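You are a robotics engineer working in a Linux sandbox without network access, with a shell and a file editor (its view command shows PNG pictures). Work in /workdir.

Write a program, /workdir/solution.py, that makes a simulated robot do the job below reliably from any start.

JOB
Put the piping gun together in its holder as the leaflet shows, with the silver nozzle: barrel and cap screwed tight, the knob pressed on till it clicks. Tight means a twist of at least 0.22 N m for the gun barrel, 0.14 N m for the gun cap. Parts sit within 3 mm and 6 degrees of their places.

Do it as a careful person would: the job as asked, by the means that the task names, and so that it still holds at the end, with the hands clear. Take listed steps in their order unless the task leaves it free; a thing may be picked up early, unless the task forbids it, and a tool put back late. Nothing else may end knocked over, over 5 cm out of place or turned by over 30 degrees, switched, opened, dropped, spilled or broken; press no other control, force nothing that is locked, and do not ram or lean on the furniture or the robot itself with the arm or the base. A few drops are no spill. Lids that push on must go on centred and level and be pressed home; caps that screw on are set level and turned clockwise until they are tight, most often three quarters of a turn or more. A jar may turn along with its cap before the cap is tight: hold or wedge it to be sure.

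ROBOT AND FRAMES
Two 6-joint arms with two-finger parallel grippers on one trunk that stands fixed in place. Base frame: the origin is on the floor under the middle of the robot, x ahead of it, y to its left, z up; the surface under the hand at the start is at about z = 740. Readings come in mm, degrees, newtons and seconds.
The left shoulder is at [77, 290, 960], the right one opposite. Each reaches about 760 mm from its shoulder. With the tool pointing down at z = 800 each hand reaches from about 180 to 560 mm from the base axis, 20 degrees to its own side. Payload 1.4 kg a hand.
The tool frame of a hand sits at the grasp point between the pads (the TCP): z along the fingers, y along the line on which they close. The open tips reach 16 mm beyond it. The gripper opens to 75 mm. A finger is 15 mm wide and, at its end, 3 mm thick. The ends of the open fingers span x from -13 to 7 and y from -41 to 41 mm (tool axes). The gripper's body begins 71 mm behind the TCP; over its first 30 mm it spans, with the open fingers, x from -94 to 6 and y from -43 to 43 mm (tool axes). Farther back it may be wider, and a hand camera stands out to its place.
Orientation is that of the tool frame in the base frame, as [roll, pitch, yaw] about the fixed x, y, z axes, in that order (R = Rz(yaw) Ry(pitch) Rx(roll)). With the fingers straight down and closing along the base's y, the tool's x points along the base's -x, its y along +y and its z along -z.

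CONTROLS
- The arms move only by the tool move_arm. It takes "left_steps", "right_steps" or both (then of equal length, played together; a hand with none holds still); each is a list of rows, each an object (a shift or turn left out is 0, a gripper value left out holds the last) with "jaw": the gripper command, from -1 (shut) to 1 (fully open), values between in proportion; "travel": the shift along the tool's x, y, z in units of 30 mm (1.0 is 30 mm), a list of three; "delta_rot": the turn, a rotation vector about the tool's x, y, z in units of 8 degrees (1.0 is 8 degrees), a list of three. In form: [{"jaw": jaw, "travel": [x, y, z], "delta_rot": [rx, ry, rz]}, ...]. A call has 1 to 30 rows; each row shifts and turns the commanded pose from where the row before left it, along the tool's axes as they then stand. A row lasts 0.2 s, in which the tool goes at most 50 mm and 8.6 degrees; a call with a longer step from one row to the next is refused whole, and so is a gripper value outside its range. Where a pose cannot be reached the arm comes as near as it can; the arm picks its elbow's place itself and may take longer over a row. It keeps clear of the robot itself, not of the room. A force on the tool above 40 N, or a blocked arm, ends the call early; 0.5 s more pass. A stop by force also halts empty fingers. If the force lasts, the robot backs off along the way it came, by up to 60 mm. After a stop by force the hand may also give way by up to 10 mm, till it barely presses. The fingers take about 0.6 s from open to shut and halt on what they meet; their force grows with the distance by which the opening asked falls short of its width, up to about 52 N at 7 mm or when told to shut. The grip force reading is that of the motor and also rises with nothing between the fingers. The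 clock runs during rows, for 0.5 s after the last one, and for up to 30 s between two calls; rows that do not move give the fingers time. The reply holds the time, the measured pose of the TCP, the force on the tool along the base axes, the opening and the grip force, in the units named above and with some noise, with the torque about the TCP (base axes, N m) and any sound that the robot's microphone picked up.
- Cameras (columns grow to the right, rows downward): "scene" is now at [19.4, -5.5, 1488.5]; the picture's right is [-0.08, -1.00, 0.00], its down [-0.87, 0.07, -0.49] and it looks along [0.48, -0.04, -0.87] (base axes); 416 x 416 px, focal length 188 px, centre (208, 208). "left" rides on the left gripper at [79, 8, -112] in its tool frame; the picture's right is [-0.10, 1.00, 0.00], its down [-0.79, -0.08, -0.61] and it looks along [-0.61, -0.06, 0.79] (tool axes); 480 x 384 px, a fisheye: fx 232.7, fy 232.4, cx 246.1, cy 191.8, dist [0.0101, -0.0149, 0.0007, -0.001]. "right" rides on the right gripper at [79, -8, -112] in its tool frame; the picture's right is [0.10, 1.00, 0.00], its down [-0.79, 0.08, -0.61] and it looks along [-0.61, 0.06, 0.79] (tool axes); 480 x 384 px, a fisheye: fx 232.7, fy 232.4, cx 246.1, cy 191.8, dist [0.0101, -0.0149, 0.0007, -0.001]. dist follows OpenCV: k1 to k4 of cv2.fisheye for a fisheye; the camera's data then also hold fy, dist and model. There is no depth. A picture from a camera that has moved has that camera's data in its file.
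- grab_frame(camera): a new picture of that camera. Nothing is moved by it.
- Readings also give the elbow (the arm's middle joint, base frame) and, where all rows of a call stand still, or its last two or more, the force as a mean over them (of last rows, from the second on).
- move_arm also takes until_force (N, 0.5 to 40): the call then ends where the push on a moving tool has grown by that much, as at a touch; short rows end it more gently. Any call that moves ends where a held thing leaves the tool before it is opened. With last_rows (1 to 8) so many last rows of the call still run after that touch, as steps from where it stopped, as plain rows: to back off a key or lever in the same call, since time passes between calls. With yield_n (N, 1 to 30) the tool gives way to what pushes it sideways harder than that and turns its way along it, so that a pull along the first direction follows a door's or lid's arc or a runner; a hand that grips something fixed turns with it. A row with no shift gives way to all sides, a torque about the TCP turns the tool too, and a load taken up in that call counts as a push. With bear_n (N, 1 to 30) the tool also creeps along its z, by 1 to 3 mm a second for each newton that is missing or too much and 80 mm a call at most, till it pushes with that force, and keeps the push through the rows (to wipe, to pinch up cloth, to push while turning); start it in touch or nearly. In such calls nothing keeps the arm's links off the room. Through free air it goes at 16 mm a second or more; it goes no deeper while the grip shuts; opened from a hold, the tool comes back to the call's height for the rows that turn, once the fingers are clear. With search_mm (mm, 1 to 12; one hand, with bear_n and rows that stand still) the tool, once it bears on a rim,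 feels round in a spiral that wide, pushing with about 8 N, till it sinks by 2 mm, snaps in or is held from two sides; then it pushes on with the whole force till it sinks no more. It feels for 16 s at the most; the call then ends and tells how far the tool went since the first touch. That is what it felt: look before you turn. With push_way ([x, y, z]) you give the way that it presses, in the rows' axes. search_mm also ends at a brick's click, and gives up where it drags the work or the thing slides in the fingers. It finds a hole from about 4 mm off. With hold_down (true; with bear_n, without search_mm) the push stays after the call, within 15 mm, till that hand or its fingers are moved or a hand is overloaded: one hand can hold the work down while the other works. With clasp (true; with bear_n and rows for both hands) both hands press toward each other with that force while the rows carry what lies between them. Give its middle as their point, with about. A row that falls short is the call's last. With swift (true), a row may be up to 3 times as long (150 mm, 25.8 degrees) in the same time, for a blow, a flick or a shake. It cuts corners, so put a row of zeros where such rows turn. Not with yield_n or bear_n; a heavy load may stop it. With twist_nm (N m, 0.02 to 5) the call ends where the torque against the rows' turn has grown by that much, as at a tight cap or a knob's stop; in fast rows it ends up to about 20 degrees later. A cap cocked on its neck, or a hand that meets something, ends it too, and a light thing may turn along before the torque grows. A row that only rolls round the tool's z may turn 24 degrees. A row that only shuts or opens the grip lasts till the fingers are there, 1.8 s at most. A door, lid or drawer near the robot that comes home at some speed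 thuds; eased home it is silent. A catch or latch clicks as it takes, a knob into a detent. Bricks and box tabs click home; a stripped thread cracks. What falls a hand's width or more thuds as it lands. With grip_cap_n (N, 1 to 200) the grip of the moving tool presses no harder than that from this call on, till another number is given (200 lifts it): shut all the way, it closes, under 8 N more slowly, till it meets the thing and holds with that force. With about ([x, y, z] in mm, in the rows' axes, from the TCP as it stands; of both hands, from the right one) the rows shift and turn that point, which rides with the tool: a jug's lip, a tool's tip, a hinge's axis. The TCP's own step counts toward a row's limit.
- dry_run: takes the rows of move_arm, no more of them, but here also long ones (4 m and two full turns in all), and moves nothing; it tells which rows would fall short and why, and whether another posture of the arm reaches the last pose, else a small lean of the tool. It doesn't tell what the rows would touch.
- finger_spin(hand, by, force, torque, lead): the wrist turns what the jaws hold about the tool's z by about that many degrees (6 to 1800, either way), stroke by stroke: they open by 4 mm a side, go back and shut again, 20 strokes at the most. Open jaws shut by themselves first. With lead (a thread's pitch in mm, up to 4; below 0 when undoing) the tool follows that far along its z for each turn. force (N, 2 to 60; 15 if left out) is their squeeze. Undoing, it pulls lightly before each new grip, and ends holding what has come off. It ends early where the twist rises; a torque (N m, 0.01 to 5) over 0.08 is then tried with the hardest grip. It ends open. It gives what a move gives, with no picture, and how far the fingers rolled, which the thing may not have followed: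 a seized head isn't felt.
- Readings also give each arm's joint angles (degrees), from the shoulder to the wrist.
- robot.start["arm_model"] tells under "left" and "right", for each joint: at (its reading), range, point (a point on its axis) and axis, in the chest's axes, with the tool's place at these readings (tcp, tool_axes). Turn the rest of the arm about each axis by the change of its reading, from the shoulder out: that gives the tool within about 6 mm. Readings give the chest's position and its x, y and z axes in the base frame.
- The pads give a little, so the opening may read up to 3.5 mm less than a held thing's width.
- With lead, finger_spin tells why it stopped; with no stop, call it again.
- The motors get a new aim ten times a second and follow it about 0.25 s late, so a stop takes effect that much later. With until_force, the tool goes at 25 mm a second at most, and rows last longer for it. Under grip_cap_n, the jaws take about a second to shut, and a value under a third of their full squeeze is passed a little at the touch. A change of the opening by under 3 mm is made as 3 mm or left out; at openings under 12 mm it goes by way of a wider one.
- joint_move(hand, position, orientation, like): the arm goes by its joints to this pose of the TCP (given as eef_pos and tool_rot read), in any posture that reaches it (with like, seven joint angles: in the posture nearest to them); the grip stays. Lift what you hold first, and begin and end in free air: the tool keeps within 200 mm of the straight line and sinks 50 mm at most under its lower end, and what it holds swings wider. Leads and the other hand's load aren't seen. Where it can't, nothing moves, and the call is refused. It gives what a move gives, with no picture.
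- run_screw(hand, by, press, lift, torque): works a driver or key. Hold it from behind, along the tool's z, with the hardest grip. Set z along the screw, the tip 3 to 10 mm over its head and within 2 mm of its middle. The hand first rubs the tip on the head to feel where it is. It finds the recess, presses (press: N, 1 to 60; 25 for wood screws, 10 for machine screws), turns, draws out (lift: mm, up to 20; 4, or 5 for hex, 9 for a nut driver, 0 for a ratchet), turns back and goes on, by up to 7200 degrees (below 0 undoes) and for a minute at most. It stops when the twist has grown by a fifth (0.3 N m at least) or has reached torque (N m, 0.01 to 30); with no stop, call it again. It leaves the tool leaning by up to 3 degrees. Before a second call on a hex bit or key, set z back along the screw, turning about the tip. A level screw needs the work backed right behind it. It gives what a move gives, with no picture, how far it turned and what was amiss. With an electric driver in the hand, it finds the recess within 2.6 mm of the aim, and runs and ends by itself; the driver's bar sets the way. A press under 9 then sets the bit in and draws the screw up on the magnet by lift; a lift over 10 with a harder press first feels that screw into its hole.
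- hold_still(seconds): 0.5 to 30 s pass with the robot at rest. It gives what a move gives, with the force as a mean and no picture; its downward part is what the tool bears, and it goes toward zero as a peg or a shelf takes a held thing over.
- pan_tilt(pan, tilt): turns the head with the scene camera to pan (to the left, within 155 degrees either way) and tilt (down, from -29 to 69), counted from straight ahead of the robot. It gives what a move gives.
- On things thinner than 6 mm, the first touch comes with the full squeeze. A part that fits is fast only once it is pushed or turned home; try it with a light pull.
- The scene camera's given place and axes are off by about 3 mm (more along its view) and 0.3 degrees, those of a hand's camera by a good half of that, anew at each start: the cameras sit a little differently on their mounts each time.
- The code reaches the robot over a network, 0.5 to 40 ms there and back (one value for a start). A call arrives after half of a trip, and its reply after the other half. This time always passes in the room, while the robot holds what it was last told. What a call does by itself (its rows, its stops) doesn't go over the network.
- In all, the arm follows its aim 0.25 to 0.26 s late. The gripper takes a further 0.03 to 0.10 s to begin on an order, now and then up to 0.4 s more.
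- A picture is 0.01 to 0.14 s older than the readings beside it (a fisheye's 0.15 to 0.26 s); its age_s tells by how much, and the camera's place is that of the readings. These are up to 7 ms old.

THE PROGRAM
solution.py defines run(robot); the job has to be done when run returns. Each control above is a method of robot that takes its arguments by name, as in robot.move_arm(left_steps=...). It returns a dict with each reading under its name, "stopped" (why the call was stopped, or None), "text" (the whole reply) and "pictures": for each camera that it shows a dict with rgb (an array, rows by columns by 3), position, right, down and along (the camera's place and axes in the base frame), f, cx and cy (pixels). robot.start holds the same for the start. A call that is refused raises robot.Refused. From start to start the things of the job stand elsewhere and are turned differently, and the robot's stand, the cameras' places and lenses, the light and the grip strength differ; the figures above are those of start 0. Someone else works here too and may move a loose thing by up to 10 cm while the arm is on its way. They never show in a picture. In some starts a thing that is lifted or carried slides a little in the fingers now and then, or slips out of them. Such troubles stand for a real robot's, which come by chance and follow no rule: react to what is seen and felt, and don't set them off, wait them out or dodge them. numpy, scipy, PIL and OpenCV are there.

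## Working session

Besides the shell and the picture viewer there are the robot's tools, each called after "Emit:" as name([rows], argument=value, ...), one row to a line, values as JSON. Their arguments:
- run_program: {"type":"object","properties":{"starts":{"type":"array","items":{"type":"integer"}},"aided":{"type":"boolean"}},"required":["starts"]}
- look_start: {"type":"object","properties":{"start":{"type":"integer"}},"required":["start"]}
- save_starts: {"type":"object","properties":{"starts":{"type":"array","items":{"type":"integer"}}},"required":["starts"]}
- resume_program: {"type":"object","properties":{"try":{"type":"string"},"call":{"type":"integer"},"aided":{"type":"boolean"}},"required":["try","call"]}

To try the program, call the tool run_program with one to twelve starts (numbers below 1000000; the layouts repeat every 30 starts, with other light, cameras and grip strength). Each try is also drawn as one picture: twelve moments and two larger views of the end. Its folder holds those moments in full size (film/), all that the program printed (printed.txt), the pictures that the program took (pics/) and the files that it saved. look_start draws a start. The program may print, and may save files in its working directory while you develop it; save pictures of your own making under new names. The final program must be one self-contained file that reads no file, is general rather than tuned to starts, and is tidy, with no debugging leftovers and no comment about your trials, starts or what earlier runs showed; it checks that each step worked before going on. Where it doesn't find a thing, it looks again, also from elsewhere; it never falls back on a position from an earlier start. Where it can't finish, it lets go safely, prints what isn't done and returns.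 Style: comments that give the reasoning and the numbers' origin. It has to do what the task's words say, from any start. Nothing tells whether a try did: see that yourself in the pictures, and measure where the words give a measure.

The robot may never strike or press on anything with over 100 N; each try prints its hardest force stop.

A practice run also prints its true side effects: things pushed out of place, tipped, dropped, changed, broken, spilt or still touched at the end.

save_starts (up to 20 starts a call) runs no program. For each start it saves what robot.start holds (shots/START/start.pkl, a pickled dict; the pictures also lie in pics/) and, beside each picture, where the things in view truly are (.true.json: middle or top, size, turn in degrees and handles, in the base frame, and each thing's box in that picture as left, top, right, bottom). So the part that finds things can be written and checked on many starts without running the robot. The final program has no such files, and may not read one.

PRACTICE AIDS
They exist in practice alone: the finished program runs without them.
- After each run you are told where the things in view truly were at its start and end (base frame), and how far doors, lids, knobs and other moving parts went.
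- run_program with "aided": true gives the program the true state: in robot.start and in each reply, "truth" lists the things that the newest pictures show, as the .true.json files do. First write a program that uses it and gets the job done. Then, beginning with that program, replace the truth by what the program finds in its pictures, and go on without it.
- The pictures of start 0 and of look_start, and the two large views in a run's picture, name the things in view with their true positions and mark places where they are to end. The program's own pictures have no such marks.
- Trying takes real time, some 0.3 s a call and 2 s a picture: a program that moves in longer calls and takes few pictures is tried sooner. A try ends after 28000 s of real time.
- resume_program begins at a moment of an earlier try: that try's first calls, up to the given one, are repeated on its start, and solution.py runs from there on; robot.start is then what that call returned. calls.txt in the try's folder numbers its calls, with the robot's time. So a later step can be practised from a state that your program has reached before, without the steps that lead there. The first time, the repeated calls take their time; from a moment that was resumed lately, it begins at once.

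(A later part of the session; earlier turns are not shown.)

```bash
cd /workdir && sed -n 1,560p solution.py
```

```text
"""Puts the piping gun together in its holder, in the leaflet's order: collar, silver nozzle (tip
down), barrel (screwed tight), plunger, cap (screwed tight), green sleeve, knob (till it clicks).

The hands truly lie some millimetres and degrees from where they are read, and the parts fit within
about a millimetre. So all is measured from the holder, with the hands' own cameras:

1. The head's camera finds the holder and the loose parts by their colours and outlines.
2. Each hand looks at the holder from six sides, which calibrates its arm.
3. Each part is looked at from close by, pinched, measured in the fingers, lowered on to the gun by
   feel, fastened where that is asked, and checked in a picture before the next one is begun.

A step that fails raises Trouble. The part is then sought afresh, wherever and however it now lies.
Lengths are in mm and angles in degrees; poses are 4 x 4 matrices, in the base frame unless told.
"""
from contextlib import suppress
from dataclasses import dataclass
from functools import cache, cached_property
from itertools import product

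import cv2
import numpy as np
from scipy import ndimage
from scipy.sparse import csgraph
from scipy.spatial.transform import Rotation

X, Y, Z = np.eye(3)


# ---------------------------------------------------------------- rigid motions

def norm(v):
    return np.linalg.norm(v, axis=-1)


def unit(v):
    v = np.asarray(v, float)
    return v / (norm(v)[..., None] + 1e-12)


def wrap(angle, period=360):
    return (angle + period / 2) % period - period / 2


def ramp(value, low, high):
    return np.clip((value - low) / (high - low), 0, 1)


def shift(*p):
    """Pure translation(s), given as a vector or as x, y, z."""
    p = np.asarray(p[0] if len(p) == 1 else p, float)
    T = np.tile(np.eye(4), p.shape[:-1] + (1, 1))
    T[..., :3, 3] = p
    return T


def turn(axis, angle):
    """Rotation(s) about the coordinate axis 0, 1 or 2."""
    a = np.radians(angle)
    T = np.tile(np.eye(4), np.shape(a) + (1, 1))
    i, j = (axis + 1) % 3, (axis + 2) % 3
    T[..., i, i] = T[..., j, j] = np.cos(a)
    T[..., j, i], T[..., i, j] = np.sin(a), -np.sin(a)
    return T


def frame(R, p=(0, 0, 0)):
    T = np.eye(4)
    T[:3, :3], T[:3, 3] = R, p
    return T


def inverse(T):
    out = np.array(T)
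    out[..., :3, :3] = np.swapaxes(T[..., :3, :3], -1, -2)
    out[..., :3, 3] = -(T[..., :3, :3] * T[..., :3, 3:]).sum(-2)
    return out


def carry(T, points):
    """Points, given in the frame(s) T, in the outer frame."""
    points = np.asarray(points, float)
    if T.ndim > 2 and points.ndim > 1:
        return points @ np.swapaxes(T[..., :3, :3], -1, -2) + T[..., None, :3, 3]
    return (points @ T[:3, :3].T if T.ndim == 2 else T[..., :3, :3] @ points) + T[..., :3, 3]


def motion(x):
    """The motion with the shift x[:3] and the rotation vector x[3:]."""
    return frame(cv2.Rodrigues(np.radians(np.asarray(x[3:], float)))[0], x[:3])


def amounts(T):
    """The inverse of motion()."""
    return np.r_[T[:3, 3], Rotation.from_matrix(T[:3, :3]).as_rotvec(degrees=True)]


def adjoint(T):
    """Takes a small motion from the frame T into the outer frame."""
    A = np.zeros((6, 6))
    A[:3, :3] = A[3:, 3:] = T[:3, :3]
    A[:3, 3:] = np.radians(np.cross(T[:3, 3], T[:3, :3].T).T)
    return A


def swing(a, b):
    """The least rotation that takes the direction a to the direction b."""
    c = np.cross(a, b)
    return motion(np.r_[0, 0, 0, unit(c) * np.degrees(np.arctan2(norm(c), np.dot(a, b)))])


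def angle_between(a, b):
    return np.degrees(np.arccos(np.clip((unit(a) * unit(b)).sum(-1), -1, 1)))


def heading(v):
    return np.degrees(np.arctan2(v[..., 1], v[..., 0]))


def spread(*deviations):
    return np.diag(np.square(np.array(deviations, float)))


def ranked(options):
    """Options (merit, ...), the best first."""
    return sorted(options, key=lambda option: -option[0])


def best(options):
    return ranked(options)[0]


# ---------------------------------------------------------------- kinematics
# Lengths and ranges are those of robot.start["arm_model"]; its third joint is locked and left out.

SIDE = {"left": 1, "right": -1}
SHOULDER = np.array([60., 300., 960.])
OUTSET, UPPER_ARM, FOREARM, WRIST, HAND = 20, 264, (245, 0, 60), 74, (-44, 0, -166.3)
LOWEST = np.array([-148, -88, 30, -88, 2, -118.])    # elbow: 30, short of the stretched arm at 14
HIGHEST = np.array([173, 118, 175, 88, 178, 118.])
DOWN = turn(1, 180)                                  # tool with its fingers down, closing along y


def links(side, q):
    """The frames behind the six joints, and the tool's frame."""
    q = np.moveaxis(np.asarray(q, float), -1, 0)
    steps = (shift(SHOULDER * [1, side, 1]) @ turn(2, -side * q[0]),
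             shift(OUTSET, 0, 0) @ turn(1, q[1]),
             shift(0, 0, UPPER_ARM) @ turn(1, q[2] - 90),
             shift(FOREARM) @ turn(1, q[3] - 90),
             shift(0, 0, -WRIST) @ turn(0, side * (q[4] - 90)),
             turn(2, side * q[5]),
             shift(HAND) @ DOWN)
    frames = [steps[0]]
    for step in steps[1:]:
        frames.append(frames[-1] @ step)
    return frames


def forward(side, q):
    return links(side, q)[-1]


def jacobian(side, q, point):
    """Shift of the point (mm) and turn of the tool (degrees) for one degree of each joint."""
    frames = links(side, q)[:6]
    axes = np.stack([F[..., :3, k] * s for F, k, s in
                     zip(frames, (2, 1, 1, 1, 0, 2), (-side, 1, 1, 1, side, side))], -1)
    levers = np.stack([point - F[..., :3, 3] for F in frames], -1)
    return np.concatenate([np.radians(np.cross(axes, levers, axis=-2)), axes], -2)


def joint_angles(side, T):
    """Joint angles for the tool pose(s) T, elbow up; NaN where the arm is too short."""
    T = T @ DOWN @ shift(-np.array(HAND))
    w = T[..., :3, 3] - SHOULDER * [1, side, 1]
    azimuth = heading(w)
    R = turn(2, -azimuth) @ T
    pitch = np.arctan2(R[..., 0, 2], R[..., 2, 2])
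    x = np.hypot(w[..., 0], w[..., 1]) + WRIST * np.sin(pitch) - OUTSET
    z = w[..., 2] + WRIST * np.cos(pitch)
    a, b, c = UPPER_ARM, norm(FOREARM), np.hypot(x, z)
    with np.errstate(invalid="ignore"):
        lean = 90 - np.degrees(np.arctan2(z, x) + np.arccos((a * a + c * c - b * b) / (2 * a * c)))
        elbow = 180 - np.degrees(np.arccos((a * a + b * b - c * c) / (2 * a * b))
                                 - np.arctan2(FOREARM[2], FOREARM[0]))
    return np.stack([-side * azimuth, lean, elbow, wrap(np.degrees(pitch) + 180 - lean - elbow),
                     90 - side * np.degrees(np.arcsin(np.clip(R[..., 1, 2], -1, 1))),
                     side * np.degrees(np.arctan2(R[..., 1, 0], R[..., 1, 1]))], -1)


def joint_room(q):
    """Degrees left to the nearest joint limit."""
    return np.nan_to_num(np.minimum(q - LOWEST, HIGHEST - q).min(-1), nan=-99)


# ---------------------------------------------------------------- shapes of the things

class Shape:
    """What a camera sees of a thing (its edges), what it hides, and the room that it takes.

    lines: (from, to[, facing]); rings: (radius, z[, 1 or -1 if only its near or far half shows]);
    stripes: dark rings painted on the side; flanks: (r0, z0, r1, z1), outlines of a cone;
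    inside: tells which points lie in the material; blocks: (centre, half size, is round).
    """

    def __init__(self, inside, blocks, lines=(), rings=(), stripes=(), flanks=(), pitch=1.5):
        self.inside, self.blocks, self.flanks, self.pitch = inside, blocks, flanks, pitch
        rows = []
        for a, b, *facing in lines:
            a, b = np.array(a, float), np.array(b, float)
            for t in self.stations(norm(b - a)):
                rows.append([*(a + t * (b - a)), *unit(b - a), *(facing or [(0, 0, 0)])[0], 0])
        for dark, group in enumerate((rings, stripes)):
            for r, z, *half in group:
                for a in np.linspace(0, 2 * np.pi, int(2 * np.pi * r / pitch), endpoint=False):
                    out = np.array([np.cos(a), np.sin(a), 0])
                    rows.append([*(r * out + z * Z), *np.cross(Z, out), *out * sum(half), dark])
        self.rows = np.array(rows)

    def stations(self, length):
        return np.linspace(0, 1, max(2, int(length / self.pitch)) + 2)[1:-1]

    def edges(self, eye):
        """Points, directions and stripe marks of the edges that face the eye."""
        rows = [self.rows[((eye - self.rows[:, :3]) * self.rows[:, 6:9]).sum(1) >= 0]]
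        for r0, z0, r1, z1 in self.flanks:
            c = (r0 + (r1 - r0) * (eye[2] - z0) / (z1 - z0)) / (np.hypot(*eye[:2]) + 1e-9)
            for sign in (-1, 1) if abs(c) < 1 else ():
                a = np.arctan2(eye[1], eye[0]) + sign * np.arccos(c)
                out = np.array([np.cos(a), np.sin(a), 0])
                low, high = r0 * out + z0 * Z, r1 * out + z1 * Z
                rows.append([[*(low + t * (high - low)), *unit(high - low), 0, 0, 0, 0]
                             for t in self.stations(z1 - z0)])
        rows = np.vstack(rows)
        return rows[:, :3], rows[:, 3:6], rows[:, 9] > 0


def turned(profile, blocks, trim=None, **edges):
    """A round part from its (r, z) section; blocks are (radius, z from, z to)."""
    # The section is drawn at 4 cells a mm and shrunk by 0.5 mm, so an edge does not hide itself.
    grid = np.zeros((600, 140), np.uint8)
    cv2.fillPoly(grid, [np.round((np.array(profile) + [0, 2]) * 64).astype(np.int32)], 1, shift=4)
    grid = cv2.erode(grid, np.ones((5, 5), np.uint8), borderType=cv2.BORDER_REPLICATE) > 0

    def inside(P):
        i = np.clip((P[..., 2] * 4 + 8.5).astype(int), 0, 599)
        j = np.minimum((np.hypot(P[..., 0], P[..., 1]) * 4 + .5).astype(int), 139)
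        return grid[i, j] & trim(P) if trim else grid[i, j]

    return Shape(inside, [((0, 0, (a + b) / 2), (r, r, (b - a) / 2), True) for r, a, b in blocks],
                 **edges)


def rectangle(x, y):
    return np.array([(x, y), (-x, y), (-x, -y), (x, -y)])


def hexagon(across):
    a = np.radians(np.arange(0, 360, 60))
    return across / np.sqrt(3) * np.c_[np.cos(a), np.sin(a)]


def across_flats(P):
    x, y = np.abs(P[..., 0]), np.abs(P[..., 1])
    return np.maximum(2 * y, np.sqrt(3) * x + y)


def loop(corners, z):
    return [((*a, z), (*b, z)) for a, b in zip(corners, np.roll(corners, 1, 0))]


def posts(corners, z0, z1):
    return [((*a, z0), (*a, z1)) for a in corners]


def holder_shape():
    """A foot plate with two ears, two walls, and a top plate with a six-sided pocket and a hole."""
    def inside(P):
        x, y, z = np.abs(P[..., 0]), np.abs(P[..., 1]), P[..., 2]
        top = ((np.maximum(x, y) < 35.5) & (z > 43.4) & (z < 57.2) & (np.hypot(x, y) > 16.2)
               & ((z < 48.3) | (across_flats(P) > 51 + 2 * np.maximum(0, z - 55.1))))
        walls = (x < 33.2) & (y > 27.8) & (y < 34.2) & (z < 44)
        return top | walls | (z < 3.2) & ((x < 39.2) & (y < 44.2) | (x < 11.7) & (y < 66.5))

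    lines = (loop(rectangle(36, 36), 57.7) + posts(rectangle(36, 36), 42.9, 57.7)
             + loop(hexagon(53.9), 57.7) + loop(hexagon(50), 55.6)
             + posts(rectangle(33.7, 34.7), 3.7, 42.9) + posts(rectangle(33.7, 27.3), 3.7, 42.9))
    for s in (-1, 1):
        lines.append(((36 * s, -36, 42.9), (36 * s, 36, 42.9)))
        # Of a thin plate's two edges only the one that borders on the table is sharp.
        for a, b, out, thick in (((39.8 * s, -44.8), (39.8 * s, 44.8), s * X, 3.7),
                                 ((12.2, 44.8 * s), (39.8, 44.8 * s), s * Y, 3.7),
                                 ((-12.2, 44.8 * s), (-39.8, 44.8 * s), s * Y, 3.7),
                                 ((-12.2, 67 * s), (12.2, 67 * s), s * Y, 3),
                                 ((12.2, 44.8 * s), (12.2, 67 * s), X, 3),
                                 ((-12.2, 44.8 * s), (-12.2, 67 * s), -X, 3)):
            lines += [((*a, 0), (*b, 0), out), ((*a, thick), (*b, thick), -out)]
    return Shape(inside, [((0, 0, 29), (36, 36, 28.7), False), ((0, 0, 2), (40, 45, 2), False),
                          ((0, 0, 3), (12, 67, 4), False)],
                 lines, rings=[(15.7, 48.7), (15.7, 42.9)], pitch=2)


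# Sizes in mm, from edge fits to the hand cameras' pictures. A part's z runs up its axis from its
# lower end, as it sits in the finished gun.
SHAPES = {
    "holder": holder_shape(),
    "collar": turned(
        [(15, 0), (30, 0), (30, 22), (20.6, 22), (20.6, 4), (15, 4)], [(27, 0, 22)],
        trim=lambda P: across_flats(P) < 48,
        lines=loop(hexagon(49.2), 0) + loop(hexagon(49.2), 22) + posts(hexagon(49.2), 0, 22),
        rings=[(20.9, 22, 1), (20.5, 21.4, -1), (15, 4, 1), (15, 0, -1)]),
    "nozzle": turned(
        [(4.6, 0), (6.1, 0), (14.2, 31.1), (19.5, 31.1), (19.5, 32.8), (12.3, 32.8)],
        [(8, 0, 10), (11, 10, 20), (14, 20, 31), (19.5, 31, 33)],
        rings=[(19.5, 32.8), (19.5, 31.1, 1), (12.3, 32.8), (6.1, 0)], flanks=[(6.1, 0, 14.2, 31.1)]),
    "barrel": turned(
        [(0, 0), (20.2, 0), (20.2, 89.5), (0, 89.5)], [(20, 0, 90)],
        rings=[(19.4, 0, -1), (19.4, 89.5, -1), (20.2, 1.7, 1), (20.2, 19.8), (20.2, 77.6),
               (20.2, 87.2, 1), (13, 0), (19, 89.5)],
        stripes=[(20.25, z) for z in (30, 40, 50, 60, 70)], flanks=[(20.2, 1.7, 20.2, 87.2)]),
    "plunger": turned(
        [(0, 0), (14.5, 0), (16.8, 2.3), (16.8, 13.8), (6, 13.8), (6, 134), (0, 134)],
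        [(17, 0, 14), (6, 14, 135)],
        rings=[(14.5, 0), (16.8, 13.8), (4.8, 133.7, -1)], stripes=[(17.1, 7.2)],
        flanks=[(16.7, 2.3, 16.7, 13.8), (6, 13.8, 6, 133)]),
    "cap": turned(
        [(21, 0), (25.9, 0), (25.9, 16), (23.9, 17.3), (6.5, 17.3), (6.5, 15), (21, 15)],
        [(26, 0, 18)],
        rings=[(25.9, 0), (23.9, 17.3, -1), (6.5, 17.3)], flanks=[(25.9, 0, 25.9, 16)]),
    "sleeve": turned(
        [(6.6, 0), (11.4, 0), (11.4, 21.9), (7, 21.9), (6.6, 21)], [(11.5, 0, 22)],
        rings=[(11.3, 0), (11.4, 21.9), (7, 21.9, 1), (6.6, 21, -1)],
        flanks=[(11.3, 0, 11.4, 21.9)], pitch=1),
    "knob": turned(
        [(0, 0), (12.3, 0), (12.3, 9.2), (16.9, 9.2), (16.9, 19.1), (14, 22.2), (0, 22.2)],
        [(12.5, 0, 9), (17, 9, 23)],
        rings=[(12.3, 0), (16.9, 9.2), (16.9, 19.1), (14, 22.2)],
        flanks=[(16.9, 9.2, 16.9, 19.1), (12.3, 0, 12.3, 9.2)], pitch=1),
}


# ---------------------------------------------------------------- pictures

# Corners of one finger in the tool's frame, y counted outward from its pad.
FINGER = np.array([(7, 0, 16), (7, 3, 16), (-2, 0, 16), (-2, 3, 16), (7, 7, -15), (7, 24, -54),
                   (7, 24, -70), (7, 0, -70), (-62, 0, -64), (-62, 24, -64), (-19, 0, -3)], float)
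SIGHT_STEPS = np.cumsum(np.linspace(1, 3.5, 60))     # mm along a line of sight, to test what hides


def camera_pose(data):
    axes = np.c_[data["right"], data["down"], data["along"]]
    return frame(Rotation.from_matrix(axes).as_matrix(), data["position"])


@dataclass
class Fit:
    pose: np.ndarray
    information: np.ndarray      # of a small motion in the thing's own frame
    score: float                 # share of the expected edges that were found, 0 to 1


class Picture:
    def __init__(self, data):
        self.rgb = data["rgb"].astype(np.float32)
        self.pose = camera_pose(data)
        self.dist = data.get("dist")
        self.focal = np.array([data["f"], data.get("fy", data["f"])])
        self.centre = np.array([data["cx"], data["cy"]]) - .5    # counted from pixel centres
        self.usable = np.zeros(self.rgb.shape[:2], np.uint8)
        self.usable[3:-3, 3:-3] = 1
        if self.dist is not None:                                # a fisheye's corners are black
            v, u = np.indices(self.usable.shape)
            self.usable[np.hypot(u - self.centre[0], v - self.centre[1]) > 238] = 0

    def bent(self, angle):
        # Beyond the lens's field (1.4 rad) the polynomial would fold back into the picture.
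        return np.polyval([*self.dist[::-1], 1], np.minimum(angle, 1.4) ** 2)

    def pixels(self, points):
        P = carry(inverse(self.pose), points)
        if self.dist is None:
            return P[..., :2] / np.maximum(P[..., 2:], 1e-6) * self.focal + self.centre
        r = np.hypot(P[..., 0], P[..., 1]) + 1e-9
        angle = np.arctan2(r, P[..., 2])
        return P[..., :2] * (angle * self.bent(angle) / r)[..., None] * self.focal + self.centre

    def rays(self, uv):
        m = (np.asarray(uv, float) - self.centre) / self.focal
        if self.dist is None:
            ahead = np.ones_like(m[..., :1])
        else:
            angle = d = norm(m)[..., None] + 1e-9
            for _ in range(5):
                angle = d / self.bent(angle)
            m, ahead = m / d * np.sin(angle), np.cos(angle)
        return unit(np.concatenate([m, ahead], -1)) @ self.pose[:3, :3].T

    def on_level(self, uv, z):
        """The points at the height z that these pixels show."""
        d, eye = self.rays(uv), self.pose[:3, 3]
        return eye + d * ((z - eye[2]) / np.minimum(d[..., 2], -1e-3))[..., None]

    def colours(self, uv):
        return cv2.remap(self.rgb, uv.astype(np.float32), None, cv2.INTER_CUBIC,
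                         borderMode=cv2.BORDER_REPLICATE)

    @staticmethod
    def lookup(image, uv):
        i = np.clip(np.round(uv).astype(int), 0, np.array(image.shape[1::-1]) - 1)
        return image[i[..., 1], i[..., 0]]

    def hide_fingers(self, tool, width):
        hand = np.zeros_like(self.usable)
        hand[262:] = 1                                           # the gripper's body
        for side in (-1, 1):
            P = (FINGER + Y * width / 2) * [1, side, 1]
            P = np.vstack([(P[:, None] * t + P * (1 - t)).reshape(-1, 3) for t in (.25, .5)])
            outline = cv2.convexHull(np.round(self.pixels(carry(tool, P))).astype(np.int32))
            cv2.fillConvexPoly(hand, outline, 1)
        self.usable[cv2.dilate(hand, np.ones((7, 7), np.uint8)) > 0] = 0

    def in_sight(self, name, pose, others):
        """The edges of a thing that neither it, the fingers nor the others (name: pose) hide."""
        shape, eye = SHAPES[name], carry(inverse(pose), self.pose[:3, 3])
        P, D, stripe = shape.edges(eye)
        keep = np.flatnonzero(self.lookup(self.usable, self.pixels(carry(pose, P))))
        sight = P[keep, None] + unit(eye - P[keep])[:, None] * SIGHT_STEPS[:, None]
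        hidden = shape.inside(sight).any(1)
        for other, place in others.items():
            if other != name and norm(place[:3, 3] - pose[:3, 3]) < 260:
                hidden |= SHAPES[other].inside(carry(inverse(place) @ pose, sight)).any(1)
        keep = keep[~hidden]
        # Seen end on, the edges of a side crowd into a few pixels; there they count only once.
        cells = np.round(self.pixels(carry(pose, P[keep])) / 2) @ (1, 1e4)
        keep = keep[np.unique(cells, return_index=True)[1]]
        return P[keep], D[keep], stripe[keep]

    def traced(self, pose, P, D):
        """Pixels, directions and normals of edges in the picture."""
        uv = self.pixels(carry(pose, P))
        along = unit(self.pixels(carry(pose, P + .2 * D)) - uv)
        return uv, along, along[..., ::-1] * [1, -1]

    @cached_property
    def grain(self):
        """Each pixel's edge direction as a tensor, faded out under 3 grey levels a pixel (noise)."""
        smooth = cv2.GaussianBlur(self.rgb, (0, 0), 1.2)
        gx, gy = cv2.Sobel(smooth, -1, 1, 0) / 8, cv2.Sobel(smooth, -1, 0, 1) / 8
        G = np.dstack([(gx * gx).mean(-1), (gx * gy).mean(-1), (gy * gy).mean(-1)])
        return G * (self.usable / (G[..., 0] + G[..., 2] + 9))[..., None]

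    def best_of(self, name, poses, others):
        """(Merit, pose) of the one among like poses whose edges lie best along the picture's."""
        middle = poses[len(poses) // 2]
        P, D, stripe = self.in_sight(name, middle, others)
        P, D = P[~stripe], D[~stripe]
        if len(P) < 12:
            return -1, middle
        P, D = P[::len(P) // 120 + 1], D[::len(P) // 120 + 1]
        nx, ny = self.traced(middle, P, D)[2].T
        # Less 0.35 of the edge strength, so that clutter of all directions scores next to nothing.
        merit = (self.lookup(self.grain, self.pixels(carry(poses, P)))
                 * np.c_[nx * nx - .35, 2 * nx * ny, ny * ny - .35]).sum(-1).mean(-1)
        return merit.max(), poses[merit.argmax()]

    def nearest_edges(self, uv, along, normal, stripe, reach):
        """Offset along its normal, and weight, of the edge (or dark line) next to each point."""
        s = np.arange(-reach - 2, reach + 2.01, .5)
        across = uv[:, None] + normal[:, None] * s[:, None]
        c = sum(self.colours(across + k * along[:, None]) for k in (-1, 0, 1)) / 3
        step = np.sqrt(np.square(c[:, 4:-2] - c[:, 2:-4]).mean(-1))
        valley = np.minimum(c[:, 6:], c[:, :-6]).mean(-1) - c[:, 3:-3].mean(-1)
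        strength, s = np.where(stripe[:, None], valley, step), s[4:-4]
        a, b, c = strength[:, :-2], strength[:, 1:-1], strength[:, 2:]
        merit = ((b >= a) & (b > c)) * np.sqrt(np.maximum(b, 0)) * np.exp(-(s / reach) ** 2)
        at = np.arange(len(uv)), merit.argmax(1)
        a, b, c = a[at], b[at], c[at]
        weight = np.clip((b - 3) / 10, 0, 1) * (merit[at] > 0)
        peak = s[at[1]] + .25 * (a - c) / np.minimum(a - 2 * b + c, -1e-6)
        return np.where(weight > 0, peak, 0), weight

    def fit(self, name, guess, doubt, others, start=None, reaches=(6, 4, 3, 2, 2, 1.5)):
        """Moves a thing's edges onto the picture's; doubt is the covariance of the guess."""
        pose, prior = guess if start is None else start, np.linalg.inv(doubt)
        nudges = np.array([motion(x) for x in np.eye(6) * .02])
        for reach in reaches:
            P, D, stripe = self.in_sight(name, pose, others)
            if len(P) < 12:
                return Fit(guess, np.zeros((6, 6)), 0.)
            uv, along, normal = self.traced(pose, P, D)
            offset, weight = self.nearest_edges(uv, along, normal, stripe, reach)
            J = ((self.pixels(carry(pose @ nudges, P)) - uv) * normal).sum(-1).T / .02
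            pull, x = prior @ amounts(inverse(guess) @ pose), np.zeros(6)
            for scale in reach * np.array([1, .6, .4, .3]):      # stray edges count less and less
                w = weight / (1 + ((offset - J @ x) / scale) ** 2) ** 2
                information = J.T * w @ J
                x = np.linalg.solve(information + prior, J.T @ (w * offset) - pull)
            pose = pose @ motion(x)
        found = weight * (np.abs(offset - J @ x) < .8)
        found *= self.straight(uv + normal * offset[:, None], normal)
        return Fit(pose, information, float(found.sum() / max(len(P), 40)))    # a glimpse proves little

    def straight(self, uv, normal):
        """1 where the edges round a pixel run as expected, 0 on speckle, which has edges every way."""
        xx, xy, yy = self.lookup(cv2.GaussianBlur(self.grain, (0, 0), 1.5), uv).T
        nx, ny = normal.T
        return ramp((xx * nx * nx + 2 * xy * nx * ny + yy * ny * ny) / (xx + yy + 1e-9), .6, .85)

    def ring(self, pose, radius, z):
        """Logarithms of the colours along a circle round a thing's axis."""
        points = carry(pose @ turn(2, np.arange(0, 360, 15)), (radius, 0, z))
        return np.log(np.abs(self.colours(self.pixels(points)[None])[0]) + 4)

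    def hollow(self, pose, inner, outer, z):
        """How much darker a thing's face at z is at one radius than at another, from 0 to 1."""
        return ramp(np.mean(self.ring(pose, outer, z) - self.ring(pose, inner, z)), .05, .35)

    def steel_in(self, collar):
        """Whether the collar's floor is covered: steel mirrors only half of the pink round it."""
        floor, rim = (self.ring(collar, radius, z) @ (1, -1, 0) for radius, z in ((17, 4.5), (22.7, 22)))
        return np.percentile(floor, 20) < .88 * np.median(rim)

    def last_line(self, pose, others):
        """How plainly the barrel's line 20 mm from its top shows; there is none 20 from its foot."""
        P, D, stripe = self.in_sight("barrel", pose, others)
        last = stripe & (P[:, 2] > 65)
        if last.sum() < 8:
            return 0.
        return self.nearest_edges(*self.traced(pose, P[last], D[last]), stripe[last], 1.5)[1].mean()


# ---------------------------------------------------------------- one arm

STIFFNESS = np.radians([80, 80, 80, 10, 10, 10])     # N m a degree: torque over lag in a push
# What the motors do not see: give under the hand's weight (degrees a mm of lever), and gear play.
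SAG = np.array([0, .11, 0, .44, .6, 0]) / 100
PLAY = np.array([.13, .03, .02, 0, .05, .06])
TRAIL, SOFT = 4., .4                 # a sinking tool trails by 4 mm; each mm more presses with 0.4 N
PINCH = np.array([1., 0., 9.])       # middle of the pads' bearing area, in the tool's frame


def ease(rows):
    """Shares of a move, row by row, that starts and ends gently and tops at 1 / rows a row."""
    count = int(rows * np.pi / 2) + 1
    return (1 - np.cos(np.pi * np.arange(1, count + 1) / count)) / 2


class Trouble(Exception):
    """A step did not work."""


class Calibration:
    """Where the hand truly is for given joint angles: a Kalman filter fed with views of the holder.

    Its state: the joints' zero errors, their errors that change from posture to posture, the
    shoulder's misplacement and the hand camera's.
    """
    DRIFT = np.array([.05, .04, .04, .08, .08, .06])

    def __init__(self, side, mount):
```

```bash
cd /workdir && sed -n 561,1080p solution.py
```

```text
        self.side, self.mount, self.shoulder = side, mount, shift(SHOULDER * [1, side, 1])
        self.state = np.zeros(24)
        self.state[[1, 16]] = .5, -.8          # the arm's root leans under its weight
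        self.doubt = spread(.5, .5, .5, 3, 1, 4, *self.DRIFT, 12, 8, 4, .4, .5, .3,
                            1.5, 1.5, 1.5, .15, .15, .15)

    def allow_for(self, holder, doubt):
        """All is measured from the holder, so an error in its place is one more of the shoulder."""
        A = adjoint(inverse(self.shoulder) @ holder)
        self.doubt[12:18, 12:18] += A @ doubt @ A.T

    def age(self, travel):
        keep = np.ones(24)
        keep[6:12] = np.exp(-travel / 12)      # 12 degrees on, the posture counts as a new one
        self.state *= keep
        self.doubt *= np.outer(keep, keep)
        self.doubt[6:12, 6:12] += spread(*self.DRIFT) * (1 - keep[6] ** 2)

    def root(self):
        return self.shoulder @ motion(self.state[12:18]) @ inverse(self.shoulder)

    def errors(self, q):
        weight = carry(forward(self.side, q), (-40, 0, -90))     # the hand's centre of mass
        levers = -np.degrees(jacobian(self.side, q, weight)[..., 2, :])
        return self.state[:6] + self.state[6:12] + SAG * levers

    def links(self, q):
        root = self.root()
        return [root @ F for F in links(self.side, q + self.errors(q))]

    def tool(self, q):
        return self.links(q)[-1]

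    def angles(self, tool):
        q = joint_angles(self.side, inverse(self.root()) @ tool)
        return q - self.errors(q - self.state[:6])

    def lens(self):
        return self.mount @ motion(self.state[18:])

    def camera(self, q):
        """The camera's pose, and how it shifts and turns, in its own axes, with the state."""
        q = q + self.errors(q)
        T = forward(self.side, q) @ self.lens()
        J = np.kron(np.eye(2), T[:3, :3].T) @ jacobian(self.side, q, T[:3, 3])
        return self.root() @ T, np.hstack([J, J, adjoint(inverse(T) @ self.shoulder), np.eye(6)])

    def camera_doubt(self, q):
        J = self.camera(q)[1]
        return J @ self.doubt @ J.T + spread(.15, .15, .15, .03, .03, .03)

    def learn(self, q, camera, information):
        noise = np.linalg.inv(information + 1e-4 * np.eye(6)) + spread(.15, .15, .15, .03, .03, .03)
        before = self.state.copy()
        for _ in range(3):
            T, J = self.camera(q)
            gain = self.doubt @ J.T @ np.linalg.inv(J @ self.doubt @ J.T + noise)
            self.state = before + gain @ (amounts(inverse(T) @ camera) + J @ (self.state - before))
        self.doubt -= gain @ J @ self.doubt


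class Arm:
    def __init__(self, robot, name):
        self.robot, self.name, self.side = robot, name, SIDE[name]
        self.reply = robot.start
        self.motors = joint_angles(self.side, self.read_pose())
        self.q, self.aim = self.motors.copy(), self.motors.copy()
        self.aim_known = False
        self.model = Calibration(self.side, inverse(self.read_pose())
                                 @ camera_pose(robot.start["pictures"][name]))
        self.holds = None                      # the part in the fingers
        self.taken = self.held = None          # its pose in the tool's frame, at the grip and now
        self.span = 0.                         # its width between the pads
        self.mishaps = []                      # postures in which something went wrong
        self.heard = ""                        # the sounds during its moves

    def reading(self, what):
        return self.reply[f"{self.name}_{what}"]

    def read_pose(self):
        R = Rotation.from_euler("xyz", self.reading("tool_rot"), degrees=True).as_matrix()
        return frame(R, self.reading("eef_pos"))

    def take_in(self, pose):
        """The pose is read finer than the joints are, so the angles are worked out from it."""
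        self.motors = joint_angles(self.side, pose)
        q = np.clip(self.q, self.motors - PLAY, self.motors + PLAY)
        self.model.age(np.abs(q - self.q).max())
        self.q = q

    @property
    def tool(self):
        return self.model.tool(self.q)

    @property
    def width(self):
        return self.reading("width")

    def spans(self, width):
        """Whether the shut fingers stand that wide; the pads give by up to 3.5 mm."""
        return abs(self.width - width) < 5

    @property
    def load(self):
        """The pose of the held part."""
        return self.tool @ self.held

    def play(self, aims, width=None, **options):
        """Sends joint aims as rows. Rows count from the last aim, so that is kept track of."""
        rows, path = [], [self.aim]
        for aim, w in zip(aims, np.broadcast_to(width, len(aims))):
            x = amounts(inverse(forward(self.side, path[-1])) @ forward(self.side, aim))
            parts = int(max(norm(x[:3]) / 47, norm(x[3:]) / 8.3)) + 1      # a row's limits: 50, 8.6
            for q in np.linspace(path[-1], aim, parts + 1)[1:]:
                x = amounts(inverse(forward(self.side, path[-1])) @ forward(self.side, q))
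                rows.append({"travel": list(x[:3] / 30), "delta_rot": list(x[3:] / 8)})
                if w is not None:
                    rows[-1]["jaw"] = float(np.clip(w / 37.5 - 1, -1, 1))
                path.append(q)
        for first in range(0, len(rows), 30):
            self.reply = self.robot.move_arm(**{f"{self.name}_steps": rows[first:first + 30]}, **options)
            self.take_in(self.read_pose())
            self.heard += self.reply.get("heard", "")
            self.aim = path[min(first + 30, len(rows))]
            stop = self.reply["stopped"] or next((key for key in self.reply if "out of reach" in key), None)
            if stop:
                self.aim, self.aim_known = self.motors.copy(), False
                raise Trouble(stop)

    def anchor(self):
        """In free air: sets the aim outright, at the start and after a stop has shifted it."""
        if not self.aim_known:
            self.aim = self.motors.copy()
            self.reply = self.robot.joint_move(
                hand=self.name, position=self.reading("eef_pos"),
                orientation=self.reading("tool_rot"), like=self.reading("joint angles"))
            self.take_in(self.read_pose())
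            self.aim_known = True

    def glide(self, stops, speed=45, width=None):
        """Goes through joint postures, easing in and out of each; speed in mm (or 1/5.5 degree) a row."""
        aims = [self.aim]
        for stop in stops:
            T = forward(self.side, np.linspace(aims[-1], stop, 9))
            steps = np.array([amounts(step) for step in inverse(T[:-1]) @ T[1:]])
            size = 8 * max(norm(steps[:, :3]).max(), 5.5 * norm(steps[:, 3:]).max())
            aims += list(aims[-1] + np.outer(ease(size / speed), stop - aims[-1]))
        self.play(aims[1:] + aims[-1:], width)

    def follow(self, tools, lead=0, **options):
        """One row for each pose; lead is added to the joints' aims."""
        path = self.model.angles(tools)
        if joint_room(path).min() < -1:
            raise Trouble("the way is out of the arm's reach")
        self.play(path + lead, **options)

    def slide(self, tool, speed=20, **options):
        """Goes straight to a pose near by."""
        here = self.tool
        x = amounts(inverse(here) @ tool)
        shares = ease(max(norm(x[:3]), 5.5 * norm(x[3:])) / speed)
        self.follow(np.array([here @ motion(x * s) for s in shares]),
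                    np.outer(1 - shares, self.aim - self.q), **options)

    def push(self, way, rows=1):
        """Shifts the aim, and so keeps the lead that it has over the tool."""
        self.follow(shift(np.linspace(0, way, rows + 1)[1:]) @ self.model.tool(self.aim))

    def miss(self, tool, point):
        """By how much a point of the tool falls short of where that pose would have it."""
        return carry(tool, point) - carry(self.tool, point)

    def lead(self, point):
        return self.miss(self.model.tool(self.aim), point)

    def settle(self, tool, within, height, tries=8):
        """Friction leaves the pads 1 mm aside and 4 mm off in height; this adds the miss to the aim."""
        for _ in range(tries):
            miss = self.miss(tool, PINCH)
            if norm(miss[:2]) < within and abs(miss[2]) < height:
                return
            # Friction alone shows as 3 N upward, and takes a lead of 13 mm, at the most.
            if self.reading("contact_force")[2] > 4.5 or norm(self.lead(PINCH)) > 18:
                if norm(miss) > 5:
                    raise Trouble("the hand meets something")
                return self.relax()
            self.push(miss * (.7, .7, .9))

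    def give(self, force, point, torque=(0, 0, 0)):
        """The joint offsets with which the soft arm exerts a force (N) and a torque (N m)."""
        J = jacobian(self.side, self.q, carry(forward(self.side, self.q), point))
        return (np.degrees(J[:3].T @ force) / 1000 + J[3:].T @ torque) / STIFFNESS

    def sink(self, tool, point, creep, force):
        """Goes down toward a pose until the tool bears with that force.

        While more than creep is left, it takes small steps and steers the point. It tells the height
        that was left when the point was last within 4 mm of its line.
        """
        trim, left = self.lead(point) * (1, 1, 0), np.inf
        level = self.lead(point)[2] - self.miss(tool, point)[2]
        while True:
            miss = self.miss(tool, point)
            gap, push = -miss[2], SOFT * (-miss[2] - level - TRAIL)
            left = gap if norm(miss[:2]) < 4 else left
            deflected = gap < creep and norm(miss[:2]) > 5       # it is sliding down the outside
            if push >= force or gap < -12 or deflected:
                return left
            if gap > creep or norm(miss[:2]) > 1.5:
                trim += miss * (.5, .5, 0)
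            touches = push > .6
            step = 3.5 if touches else 1.5 if gap > creep else np.clip(gap - 3, 2.5, 14)
            level -= step
            # An aim far beyond a touch would also push sideways; that part of it goes in as a force.
            ahead = min(gap - level, TRAIL + (0 if touches else step))
            heights = gap - ahead + (0 if touches else np.linspace(step, 0, int(step / 5) + 2)[1:])
            self.follow(shift(trim + np.outer(heights, Z)) @ tool,
                        self.give(-Z * SOFT * (gap - level - ahead), point))

    def rub(self, radius):
        """Circles twice while it keeps pushing, so that a part on a rim finds its way in."""
        angles = np.linspace(0, 4 * np.pi, 17)
        ways = np.c_[np.cos(angles), np.sin(angles), 0 * angles] * radius
        self.follow(shift(np.vstack([ways, 0 * Z])) @ self.model.tool(self.aim))

    def relax(self):
        self.play(np.linspace(self.aim, self.q, 3 + int(norm(self.lead(PINCH)) / 20))[1:])

    def rise(self, height):
        """Straight up, as far as the arm reaches."""
        tools = shift(np.outer(np.linspace(height, 0, 5, endpoint=False), Z)) @ self.tool
        reached = joint_room(self.model.angles(tools)) > 0
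        if reached.any():
            self.slide(tools[reached.argmax()])

    def close(self, squeeze):
        self.play([self.aim] * (6 if squeeze > 8 else 25), 0, grip_cap_n=squeeze)    # slow under 8 N

    def open(self, width):
        self.relax()
        self.play([self.aim] * 3, width, grip_cap_n=200)

    def look(self):
        # The arm is 0.25 s late and the picture as old again, so it would show the arm still moving.
        self.reply = self.robot.hold_still(seconds=.5)
        if any("leant on" in key for key in self.reply):
            raise Trouble("the arm leans on something")
        picture = Picture(self.robot.grab_frame(camera=self.name)["pictures"][self.name])
        self.take_in(picture.pose @ inverse(self.model.mount))
        picture.pose = self.model.camera(self.q)[0]
        picture.hide_fingers(picture.pose @ inverse(self.model.mount), self.width)
        return picture


# ---------------------------------------------------------------- finding things by colour

TABLE = 740.
MAP_ORIGIN, MAP_CELL, MAP_SIZE = np.array([0., -800.]), 4., (250, 400)   # what the arms can sweep
TINT = {"holder": "dark", "collar": "pink", "nozzle": "grey", "barrel": "white",
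        "plunger": "white", "cap": "pink", "sleeve": "green", "knob": "pink"}
# A lying part, by its shape: the height of its origin over the table, and the slope of its axis.
RIMS = {"collar": [(24.5, 0)], "nozzle": [(5.6, 23.3)], "barrel": [(20, 0)], "plunger": [(17, -4.7)],
        "cap": [(25.9, 0)], "sleeve": [(11.3, 0)], "knob": [(16.9, 0), (11, 26.6)]}
# Tilts at which an upturned part's middle is 10 degrees or more past the rim that it stood on.
TOPPLES = {"collar": 102, "nozzle": 108, "cap": 102, "knob": 102}


def map_cells():
    return MAP_ORIGIN + MAP_CELL * np.moveaxis(np.indices(MAP_SIZE), 0, -1)


def on_map(cells, points):
    return Picture.lookup(cells, (points[..., 1::-1] - MAP_ORIGIN[::-1]) / MAP_CELL)


def length_of(name):
    return max(centre[2] + half[2] for centre, half, _ in SHAPES[name].blocks)


def middle_of(name, pose):
    return carry(pose, Z * length_of(name) / 2)


def end_for_end(name):
    return shift(0, 0, length_of(name)) @ turn(1, 180)


def top_toward(name, pose, eye):
    """1 where a part's top faces the eye, -1 where its foot does, 0 where its side does."""
    return unit(eye - middle_of(name, pose)) @ pose[:3, 2]


def is_lying(pose):
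    return abs(pose[2, 2]) < .7


def is_upturned(pose):
    return pose[2, 2] < -.7


def as_laid_out(name, pose):
    """Parts are laid out on the bare table, standing as they go into the gun; only the barrel lies."""
    tilt, height = (90, 20) if name == "barrel" else (0, 0)
    return abs(angle_between(pose[:3, 2], Z) - tilt) < 5 and pose[2, 3] - TABLE < height + 7


def hull_points(block):
    centre, (x, y, z), is_round = block
    corners = hexagon(2 * x * .93) if is_round else rectangle(x, y)
    return np.vstack([np.c_[corners, np.full(len(corners), s * z)] for s in (-1, 1)]) + centre


def resting_poses(name, step):
    """The ways in which a thing can rest on the table, with its middle over the origin."""
    ways = [turn(2, a) for a in range(0, 180, step)] if name == "holder" else [np.eye(4)]
    if name not in ("holder", "plunger", "sleeve"):
        ways.append(end_for_end(name))
    for radius, slope in RIMS.get(name, ()):
        lying = shift(0, 0, radius) @ turn(1, 90 - slope) @ turn(2, 30)
        ways += [turn(2, a) @ lying for a in range(0, 360, step)]
    return [shift(*-middle_of(name, T)[:2], TABLE) @ T for T in ways]


def toppling_poses(name):
    """Ways to let go of an upturned part so that it falls on to its side, and not back."""
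    ways = turn(2, np.arange(0, 360, 30)) @ turn(1, TOPPLES[name]) @ turn(2, 30) if name in TOPPLES else ()
    return [shift(*-middle_of(name, T)[:2], TABLE - carry(T, skin(name))[:, 2].min()) @ T for T in ways]


def propped_poses(name):
    """Ways in which a fallen part may lean against something, or lie on the nozzle block, 20 high."""
    ways = [turn(2, a) @ turn(1, tilt) for tilt in range(0, 181, 15)
            for a in np.linspace(0, 360, 1 + int(24 * np.sin(np.radians(tilt))), endpoint=False)]
    return [shift(0, 0, TABLE + z - carry(T, skin(name))[:, 2].min()) @ T for T in ways for z in (0, 20)]


@cache
def skin(name):
    """Points all over a thing's surface; the nozzle's cone is left out, for it mirrors the table."""
    grid = np.moveaxis(np.mgrid[-42:43:1.5, -69:70:1.5, -.8:137:1.5], 0, -1)
    solid = SHAPES[name].inside(grid)
    points = grid[solid & ~ndimage.binary_erosion(solid)]
    return points[points[:, 2] > 24] if name == "nozzle" else points


class Colours:
    """A picture's colours as ratios to the table's, which takes out the light's and the lens's cast."""

    def __init__(self, picture, ground):
        """ground: cells of the map that are bare table for the most part."""
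        self.picture = picture
        self.zoom = 2 if picture.dist is None else .35           # makes a pixel about 2 mm
        self.cell_pixels = self.pixels(np.dstack([map_cells(), np.full(MAP_SIZE, TABLE)]))
        usable, rgb = (cv2.resize(image, None, fx=self.zoom, fy=self.zoom,
                                  interpolation=cv2.INTER_LINEAR if self.zoom > 1 else cv2.INTER_AREA)
                       for image in (picture.usable, picture.rgb))
        self.seen = usable > 0
        sample = self.cell_pixels[ground & Picture.lookup(self.seen, self.cell_pixels)]
        if not len(sample):
            raise Trouble("the table is not in sight")
        rgb = (rgb + 4) / np.median(Picture.lookup(rgb + 4, sample), 0)
        logs, wide = np.log(rgb), np.log(cv2.GaussianBlur(rgb, (0, 0), 3))
        light, red, blue = logs.mean(-1), logs[..., 0] - logs[..., 1], logs[..., 2] - logs[..., 1]
        # Against the blue-grey table, whose own ratios scatter by 0.02 and stay the same in shadow,
        # pink has red 0.5 and blue 0.1, green red -0.4, wood and gold blue -0.4 or less, and white,
        # steel and the holder red - blue 0.1 to 0.15. A black hole takes the hue of its rim.
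        plain = ramp(red, .25, .15) * ramp(red, -.12, -.02) * ramp(blue, -.25, -.15)
        plain_rim = ramp(norm(wide - wide.mean(-1, keepdims=True)), .25, .15)
        grey = plain * ramp(red - blue, .03, .11)
        self.maps = {
            "table": ramp(np.hypot(red, blue), .085, .04) * ramp(light, -.7, -.45) * ramp(light, .35, .2),
            "pink": ramp(red, .12, .36) * ramp(blue, -.06, .02),
            "green": ramp(red, -.05, -.22),
            "white": grey * ramp(light, -.55, -.25),
            "dark": np.maximum(plain * ramp(light, -.3, -.5), plain_rim * ramp(light, -1, -1.2)),
            "grey": plain_rim * np.maximum(grey, ramp(light, -.5, -.8))}

    def pixels(self, points):
        return (self.picture.pixels(points) + .5) * self.zoom - .5

    def on_level(self, uv, z):
        return self.picture.on_level((uv + .5) / self.zoom - .5, z)

    def outline(self, name, pose, margin):
        mask = np.zeros(self.seen.shape, np.uint8)
        for centre, half, is_round in SHAPES[name].blocks:
            uv = self.pixels(carry(pose, hull_points((centre, np.add(half, margin), is_round))))
            cv2.fillConvexPoly(mask, cv2.convexHull(np.round(uv).astype(np.int32)), 1)
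        return mask > 0

    def table_top(self):
        """Of the map's cells: those within the table's edges, and those of them that are covered."""
        bare = (Picture.lookup(self.maps["table"], self.cell_pixels) > .5).astype(np.uint8)
        bare = cv2.morphologyEx(bare, cv2.MORPH_OPEN, np.ones((3, 3), np.uint8))
        _, labels, stats, _ = cv2.connectedComponentsWithStats(bare)
        if len(stats) < 2:
            raise Trouble("the table is not in sight")
        cells = cv2.findNonZero((labels == 1 + stats[1:, cv2.CC_STAT_AREA].argmax()).astype(np.uint8))
        # What hides a corner of the table lies outside the hull, but within the rectangle.
        shapes = cv2.convexHull(cells), np.int32(cv2.boxPoints(cv2.minAreaRect(cells)))
        hull, box = (ndimage.binary_erosion(cv2.fillConvexPoly(0 * bare, corners, 1), iterations=2)
                     for corners in shapes)
        return hull, box & (bare == 0)

    def keep_to(self, cells):
        """Leaves out all that lies off these cells of the map."""
        v, u = np.indices(self.seen.shape)
        self.seen &= on_map(cells, self.on_level(np.dstack([u, v]), TABLE))

    def table_around(self, name, pose):
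        """The share of bare table in a band round a thing's outline."""
        band = self.outline(name, pose, 16) & ~self.outline(name, pose, 6) & self.seen
        return self.maps["table"][band].sum() / (band.sum() + 1)

    def tint(self, name):
        return (self.maps[TINT[name]] * self.seen).astype(np.float32)

    def match(self, name, pose, tint, reach=12):
        """Slides a thing's outline over its colour: the best overlap (Dice's, 0 to 1) and its pose."""
        uv = self.pixels(carry(pose, skin(name)))
        corner = np.floor(uv.min(0)).astype(int) - 5
        size = np.ceil(uv.max(0)).astype(int) + 6 - corner
        if size.max() > 250:
            return 0., pose
        shape = np.zeros(size[::-1], np.float32)
        shape[tuple(np.round(uv - corner).astype(int).T[::-1])] = 1
        shape = cv2.morphologyEx(shape, cv2.MORPH_CLOSE, np.ones((2, 2)))
        around = cv2.dilate(shape, np.ones((9, 9)))
        shape = cv2.GaussianBlur(shape, (0, 0), 1)
        colour, seen = (cv2.warpAffine(image, np.c_[np.eye(2), reach - corner], tuple(size + 2 * reach))
                        for image in (tint, self.seen.astype(np.float32)))
        # What is out of sight counts as half a miss.
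        both, theirs, ours = (cv2.matchTemplate(a, b, cv2.TM_CCORR) for a, b in (
            (colour, shape), (colour * colour, around), (.5 + .5 * seen, shape * shape)))
        overlap = 2 * both / (theirs + ours)
        moved = np.array(np.unravel_index(overlap.argmax(), overlap.shape))[::-1] - reach
        middle = carry(pose, skin(name).mean(0))
        return float(overlap.max()), shift(
            self.on_level(self.pixels(middle) + moved, middle[2]) - middle) @ pose

    def patches(self, name, step):
        """For each patch of a thing's colour: (overlap, pose) of each way in which it might rest there."""
        tint = self.tint(name)
        centre, (radius, _, _), _ = max(SHAPES[name].blocks, key=lambda block: block[1][0])
        glow = cv2.GaussianBlur(tint, (0, 0), radius / 3)
        v, u = np.nonzero((glow == cv2.dilate(glow, np.ones((15, 15)))) & (glow > .07))
        ways = [(way, carry(way, centre)) for way in resting_poses(name, step)]
        for k in np.argsort(-glow[v, u])[:14]:
            pixel = np.array([u[k], v[k]])
            yield [self.match(name, shift(self.on_level(pixel, bulk[2]) - bulk) @ way, tint)
                   for way, bulk in ways]

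    def likeness(self, name, overlap, pose):
        """From above the collar and the nozzle are dark inside, and the cap, as pink and wide, is not."""
        if not as_laid_out(name, pose):
            return .7 * overlap
        if name == "cap":
            return overlap * (1 - .5 * self.picture.hollow(pose, 12, 21, 17))
        mouth = {"collar": (9, 23, 22), "nozzle": (3, 16, 33)}.get(name)
        return overlap * (.5 + .5 * self.picture.hollow(pose, *mouth)) if mouth else overlap

    def candidates(self, name):
        """(Likeness, pose) of a thing at each patch of its colour, the best first."""
        found = [best((self.likeness(name, *way), way[1]) for way in ways)
                 for ways in self.patches(name, 15 if name in ("holder", "barrel", "plunger") else 45)]
        return ranked(item for item in found if item[0] > .3)

    def assign(self, names, holder):
        """name: its candidates, less those that another thing explains better."""
        def nearness(pose):          # the gun's parts lie round the holder; the mill's begin 490 from it
            return np.interp(norm((pose - holder)[:2, 3]), (350, 480, 500), (1, .75, 0))

        left = {name: ranked((score * nearness(pose), pose) for score, pose in self.candidates(name)
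                             if nearness(pose)) for name in names}
        done = {}
        while any(left.values()):
            name = max(left, key=lambda n: left[n][0][0] if left[n] else 0)
            done[name] = left.pop(name)
            taken = self.outline(name, done[name][0][1], 2)
            left = {n: [c for c in found if Picture.lookup(
                taken, self.pixels(carry(c[1], skin(n)))).mean() < .5] for n, found in left.items()}
        return done


# ---------------------------------------------------------------- free space

# Balls (x, y, z, radius) in the tool's frame. A finger's y counts outward from its pad.
FINGER_BALLS = np.array([(6, 1.5, 15, 1.5), (-1, 1.5, 15, 1.5), (3, 2, 6, 4), (-7, 2, 5, 4),
                         (1, 3, -6, 6), (-14, 3, -6, 6), (-1, 5, -22, 8), (-23, 5, -22, 9),
                         (-5, 11, -48, 13), (-26, 11, -46, 13), (-46, 11, -56, 13),
                         (-78, 10, -68, 14)], float)
BODY_BALLS = np.array([(x, y, -87, 18) for x in (-78, -55, -33, -10) for y in (-27, 0, 27)]
                      + [(-84, y, -72, 17) for y in (-28, 0, 28)]
                      + [(-44, 0, z, 47) for z in (-125, -165, -205)]
                      + [(20, 0, -130, 22), (52, 0, -128, 20)], float)
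CAMERA_RADIUS = 24
# The forearm, and the motor that juts out from the wrist, by the link whose frame they are in.
ARM_BALLS = {2: np.array([(x, 0, 60, 45) for x in (105, 175, 245)]), 3: np.array([(68, 0, -74, 50)])}
# The robot's own body: the head's mast, and the slab on which the arms stand.
MAST, SLAB = (shift(0, 0, 1120), (40, 40, 380), True), (shift(0, 0, 825), (175, 425, 25), False)
UPPER_ARM_RADIUS = 44
# The hand as dry_run keeps it off the upper arm and the slab's core: as though wide open, 4 mm to spare.
CORE = SLAB[0], (150, 425, 25), False
GUARD = np.array([(x, s * y, z, r) for s in (-1, 1) for x, y, z, r in (
    (0, 38, 8, 24), (-15, 30, -33, 45), (-3, 47, -53, 33), (-83, 51, -60, 33), (-47, 36, -55, 45),
    (-44, 0, -98, 63), (-44, 0, -165, 55), (88, 0, -121, 30))], float)


def finger_balls(width):
    return np.vstack([(FINGER_BALLS + [0, width / 2, 0, 0]) * [1, s, 1, 1] for s in (-1, 1)])


def distance_from(points, pose, half, is_round):
    """From a box or an upright cylinder; below 0 inside it."""
    P = np.abs(carry(inverse(pose), points))
    if is_round:
        P[..., 0], P[..., 1] = np.hypot(P[..., 0], P[..., 1]), 0
    return norm(np.maximum(P - half, 0)) + np.minimum((P - half).max(-1), 0)
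```

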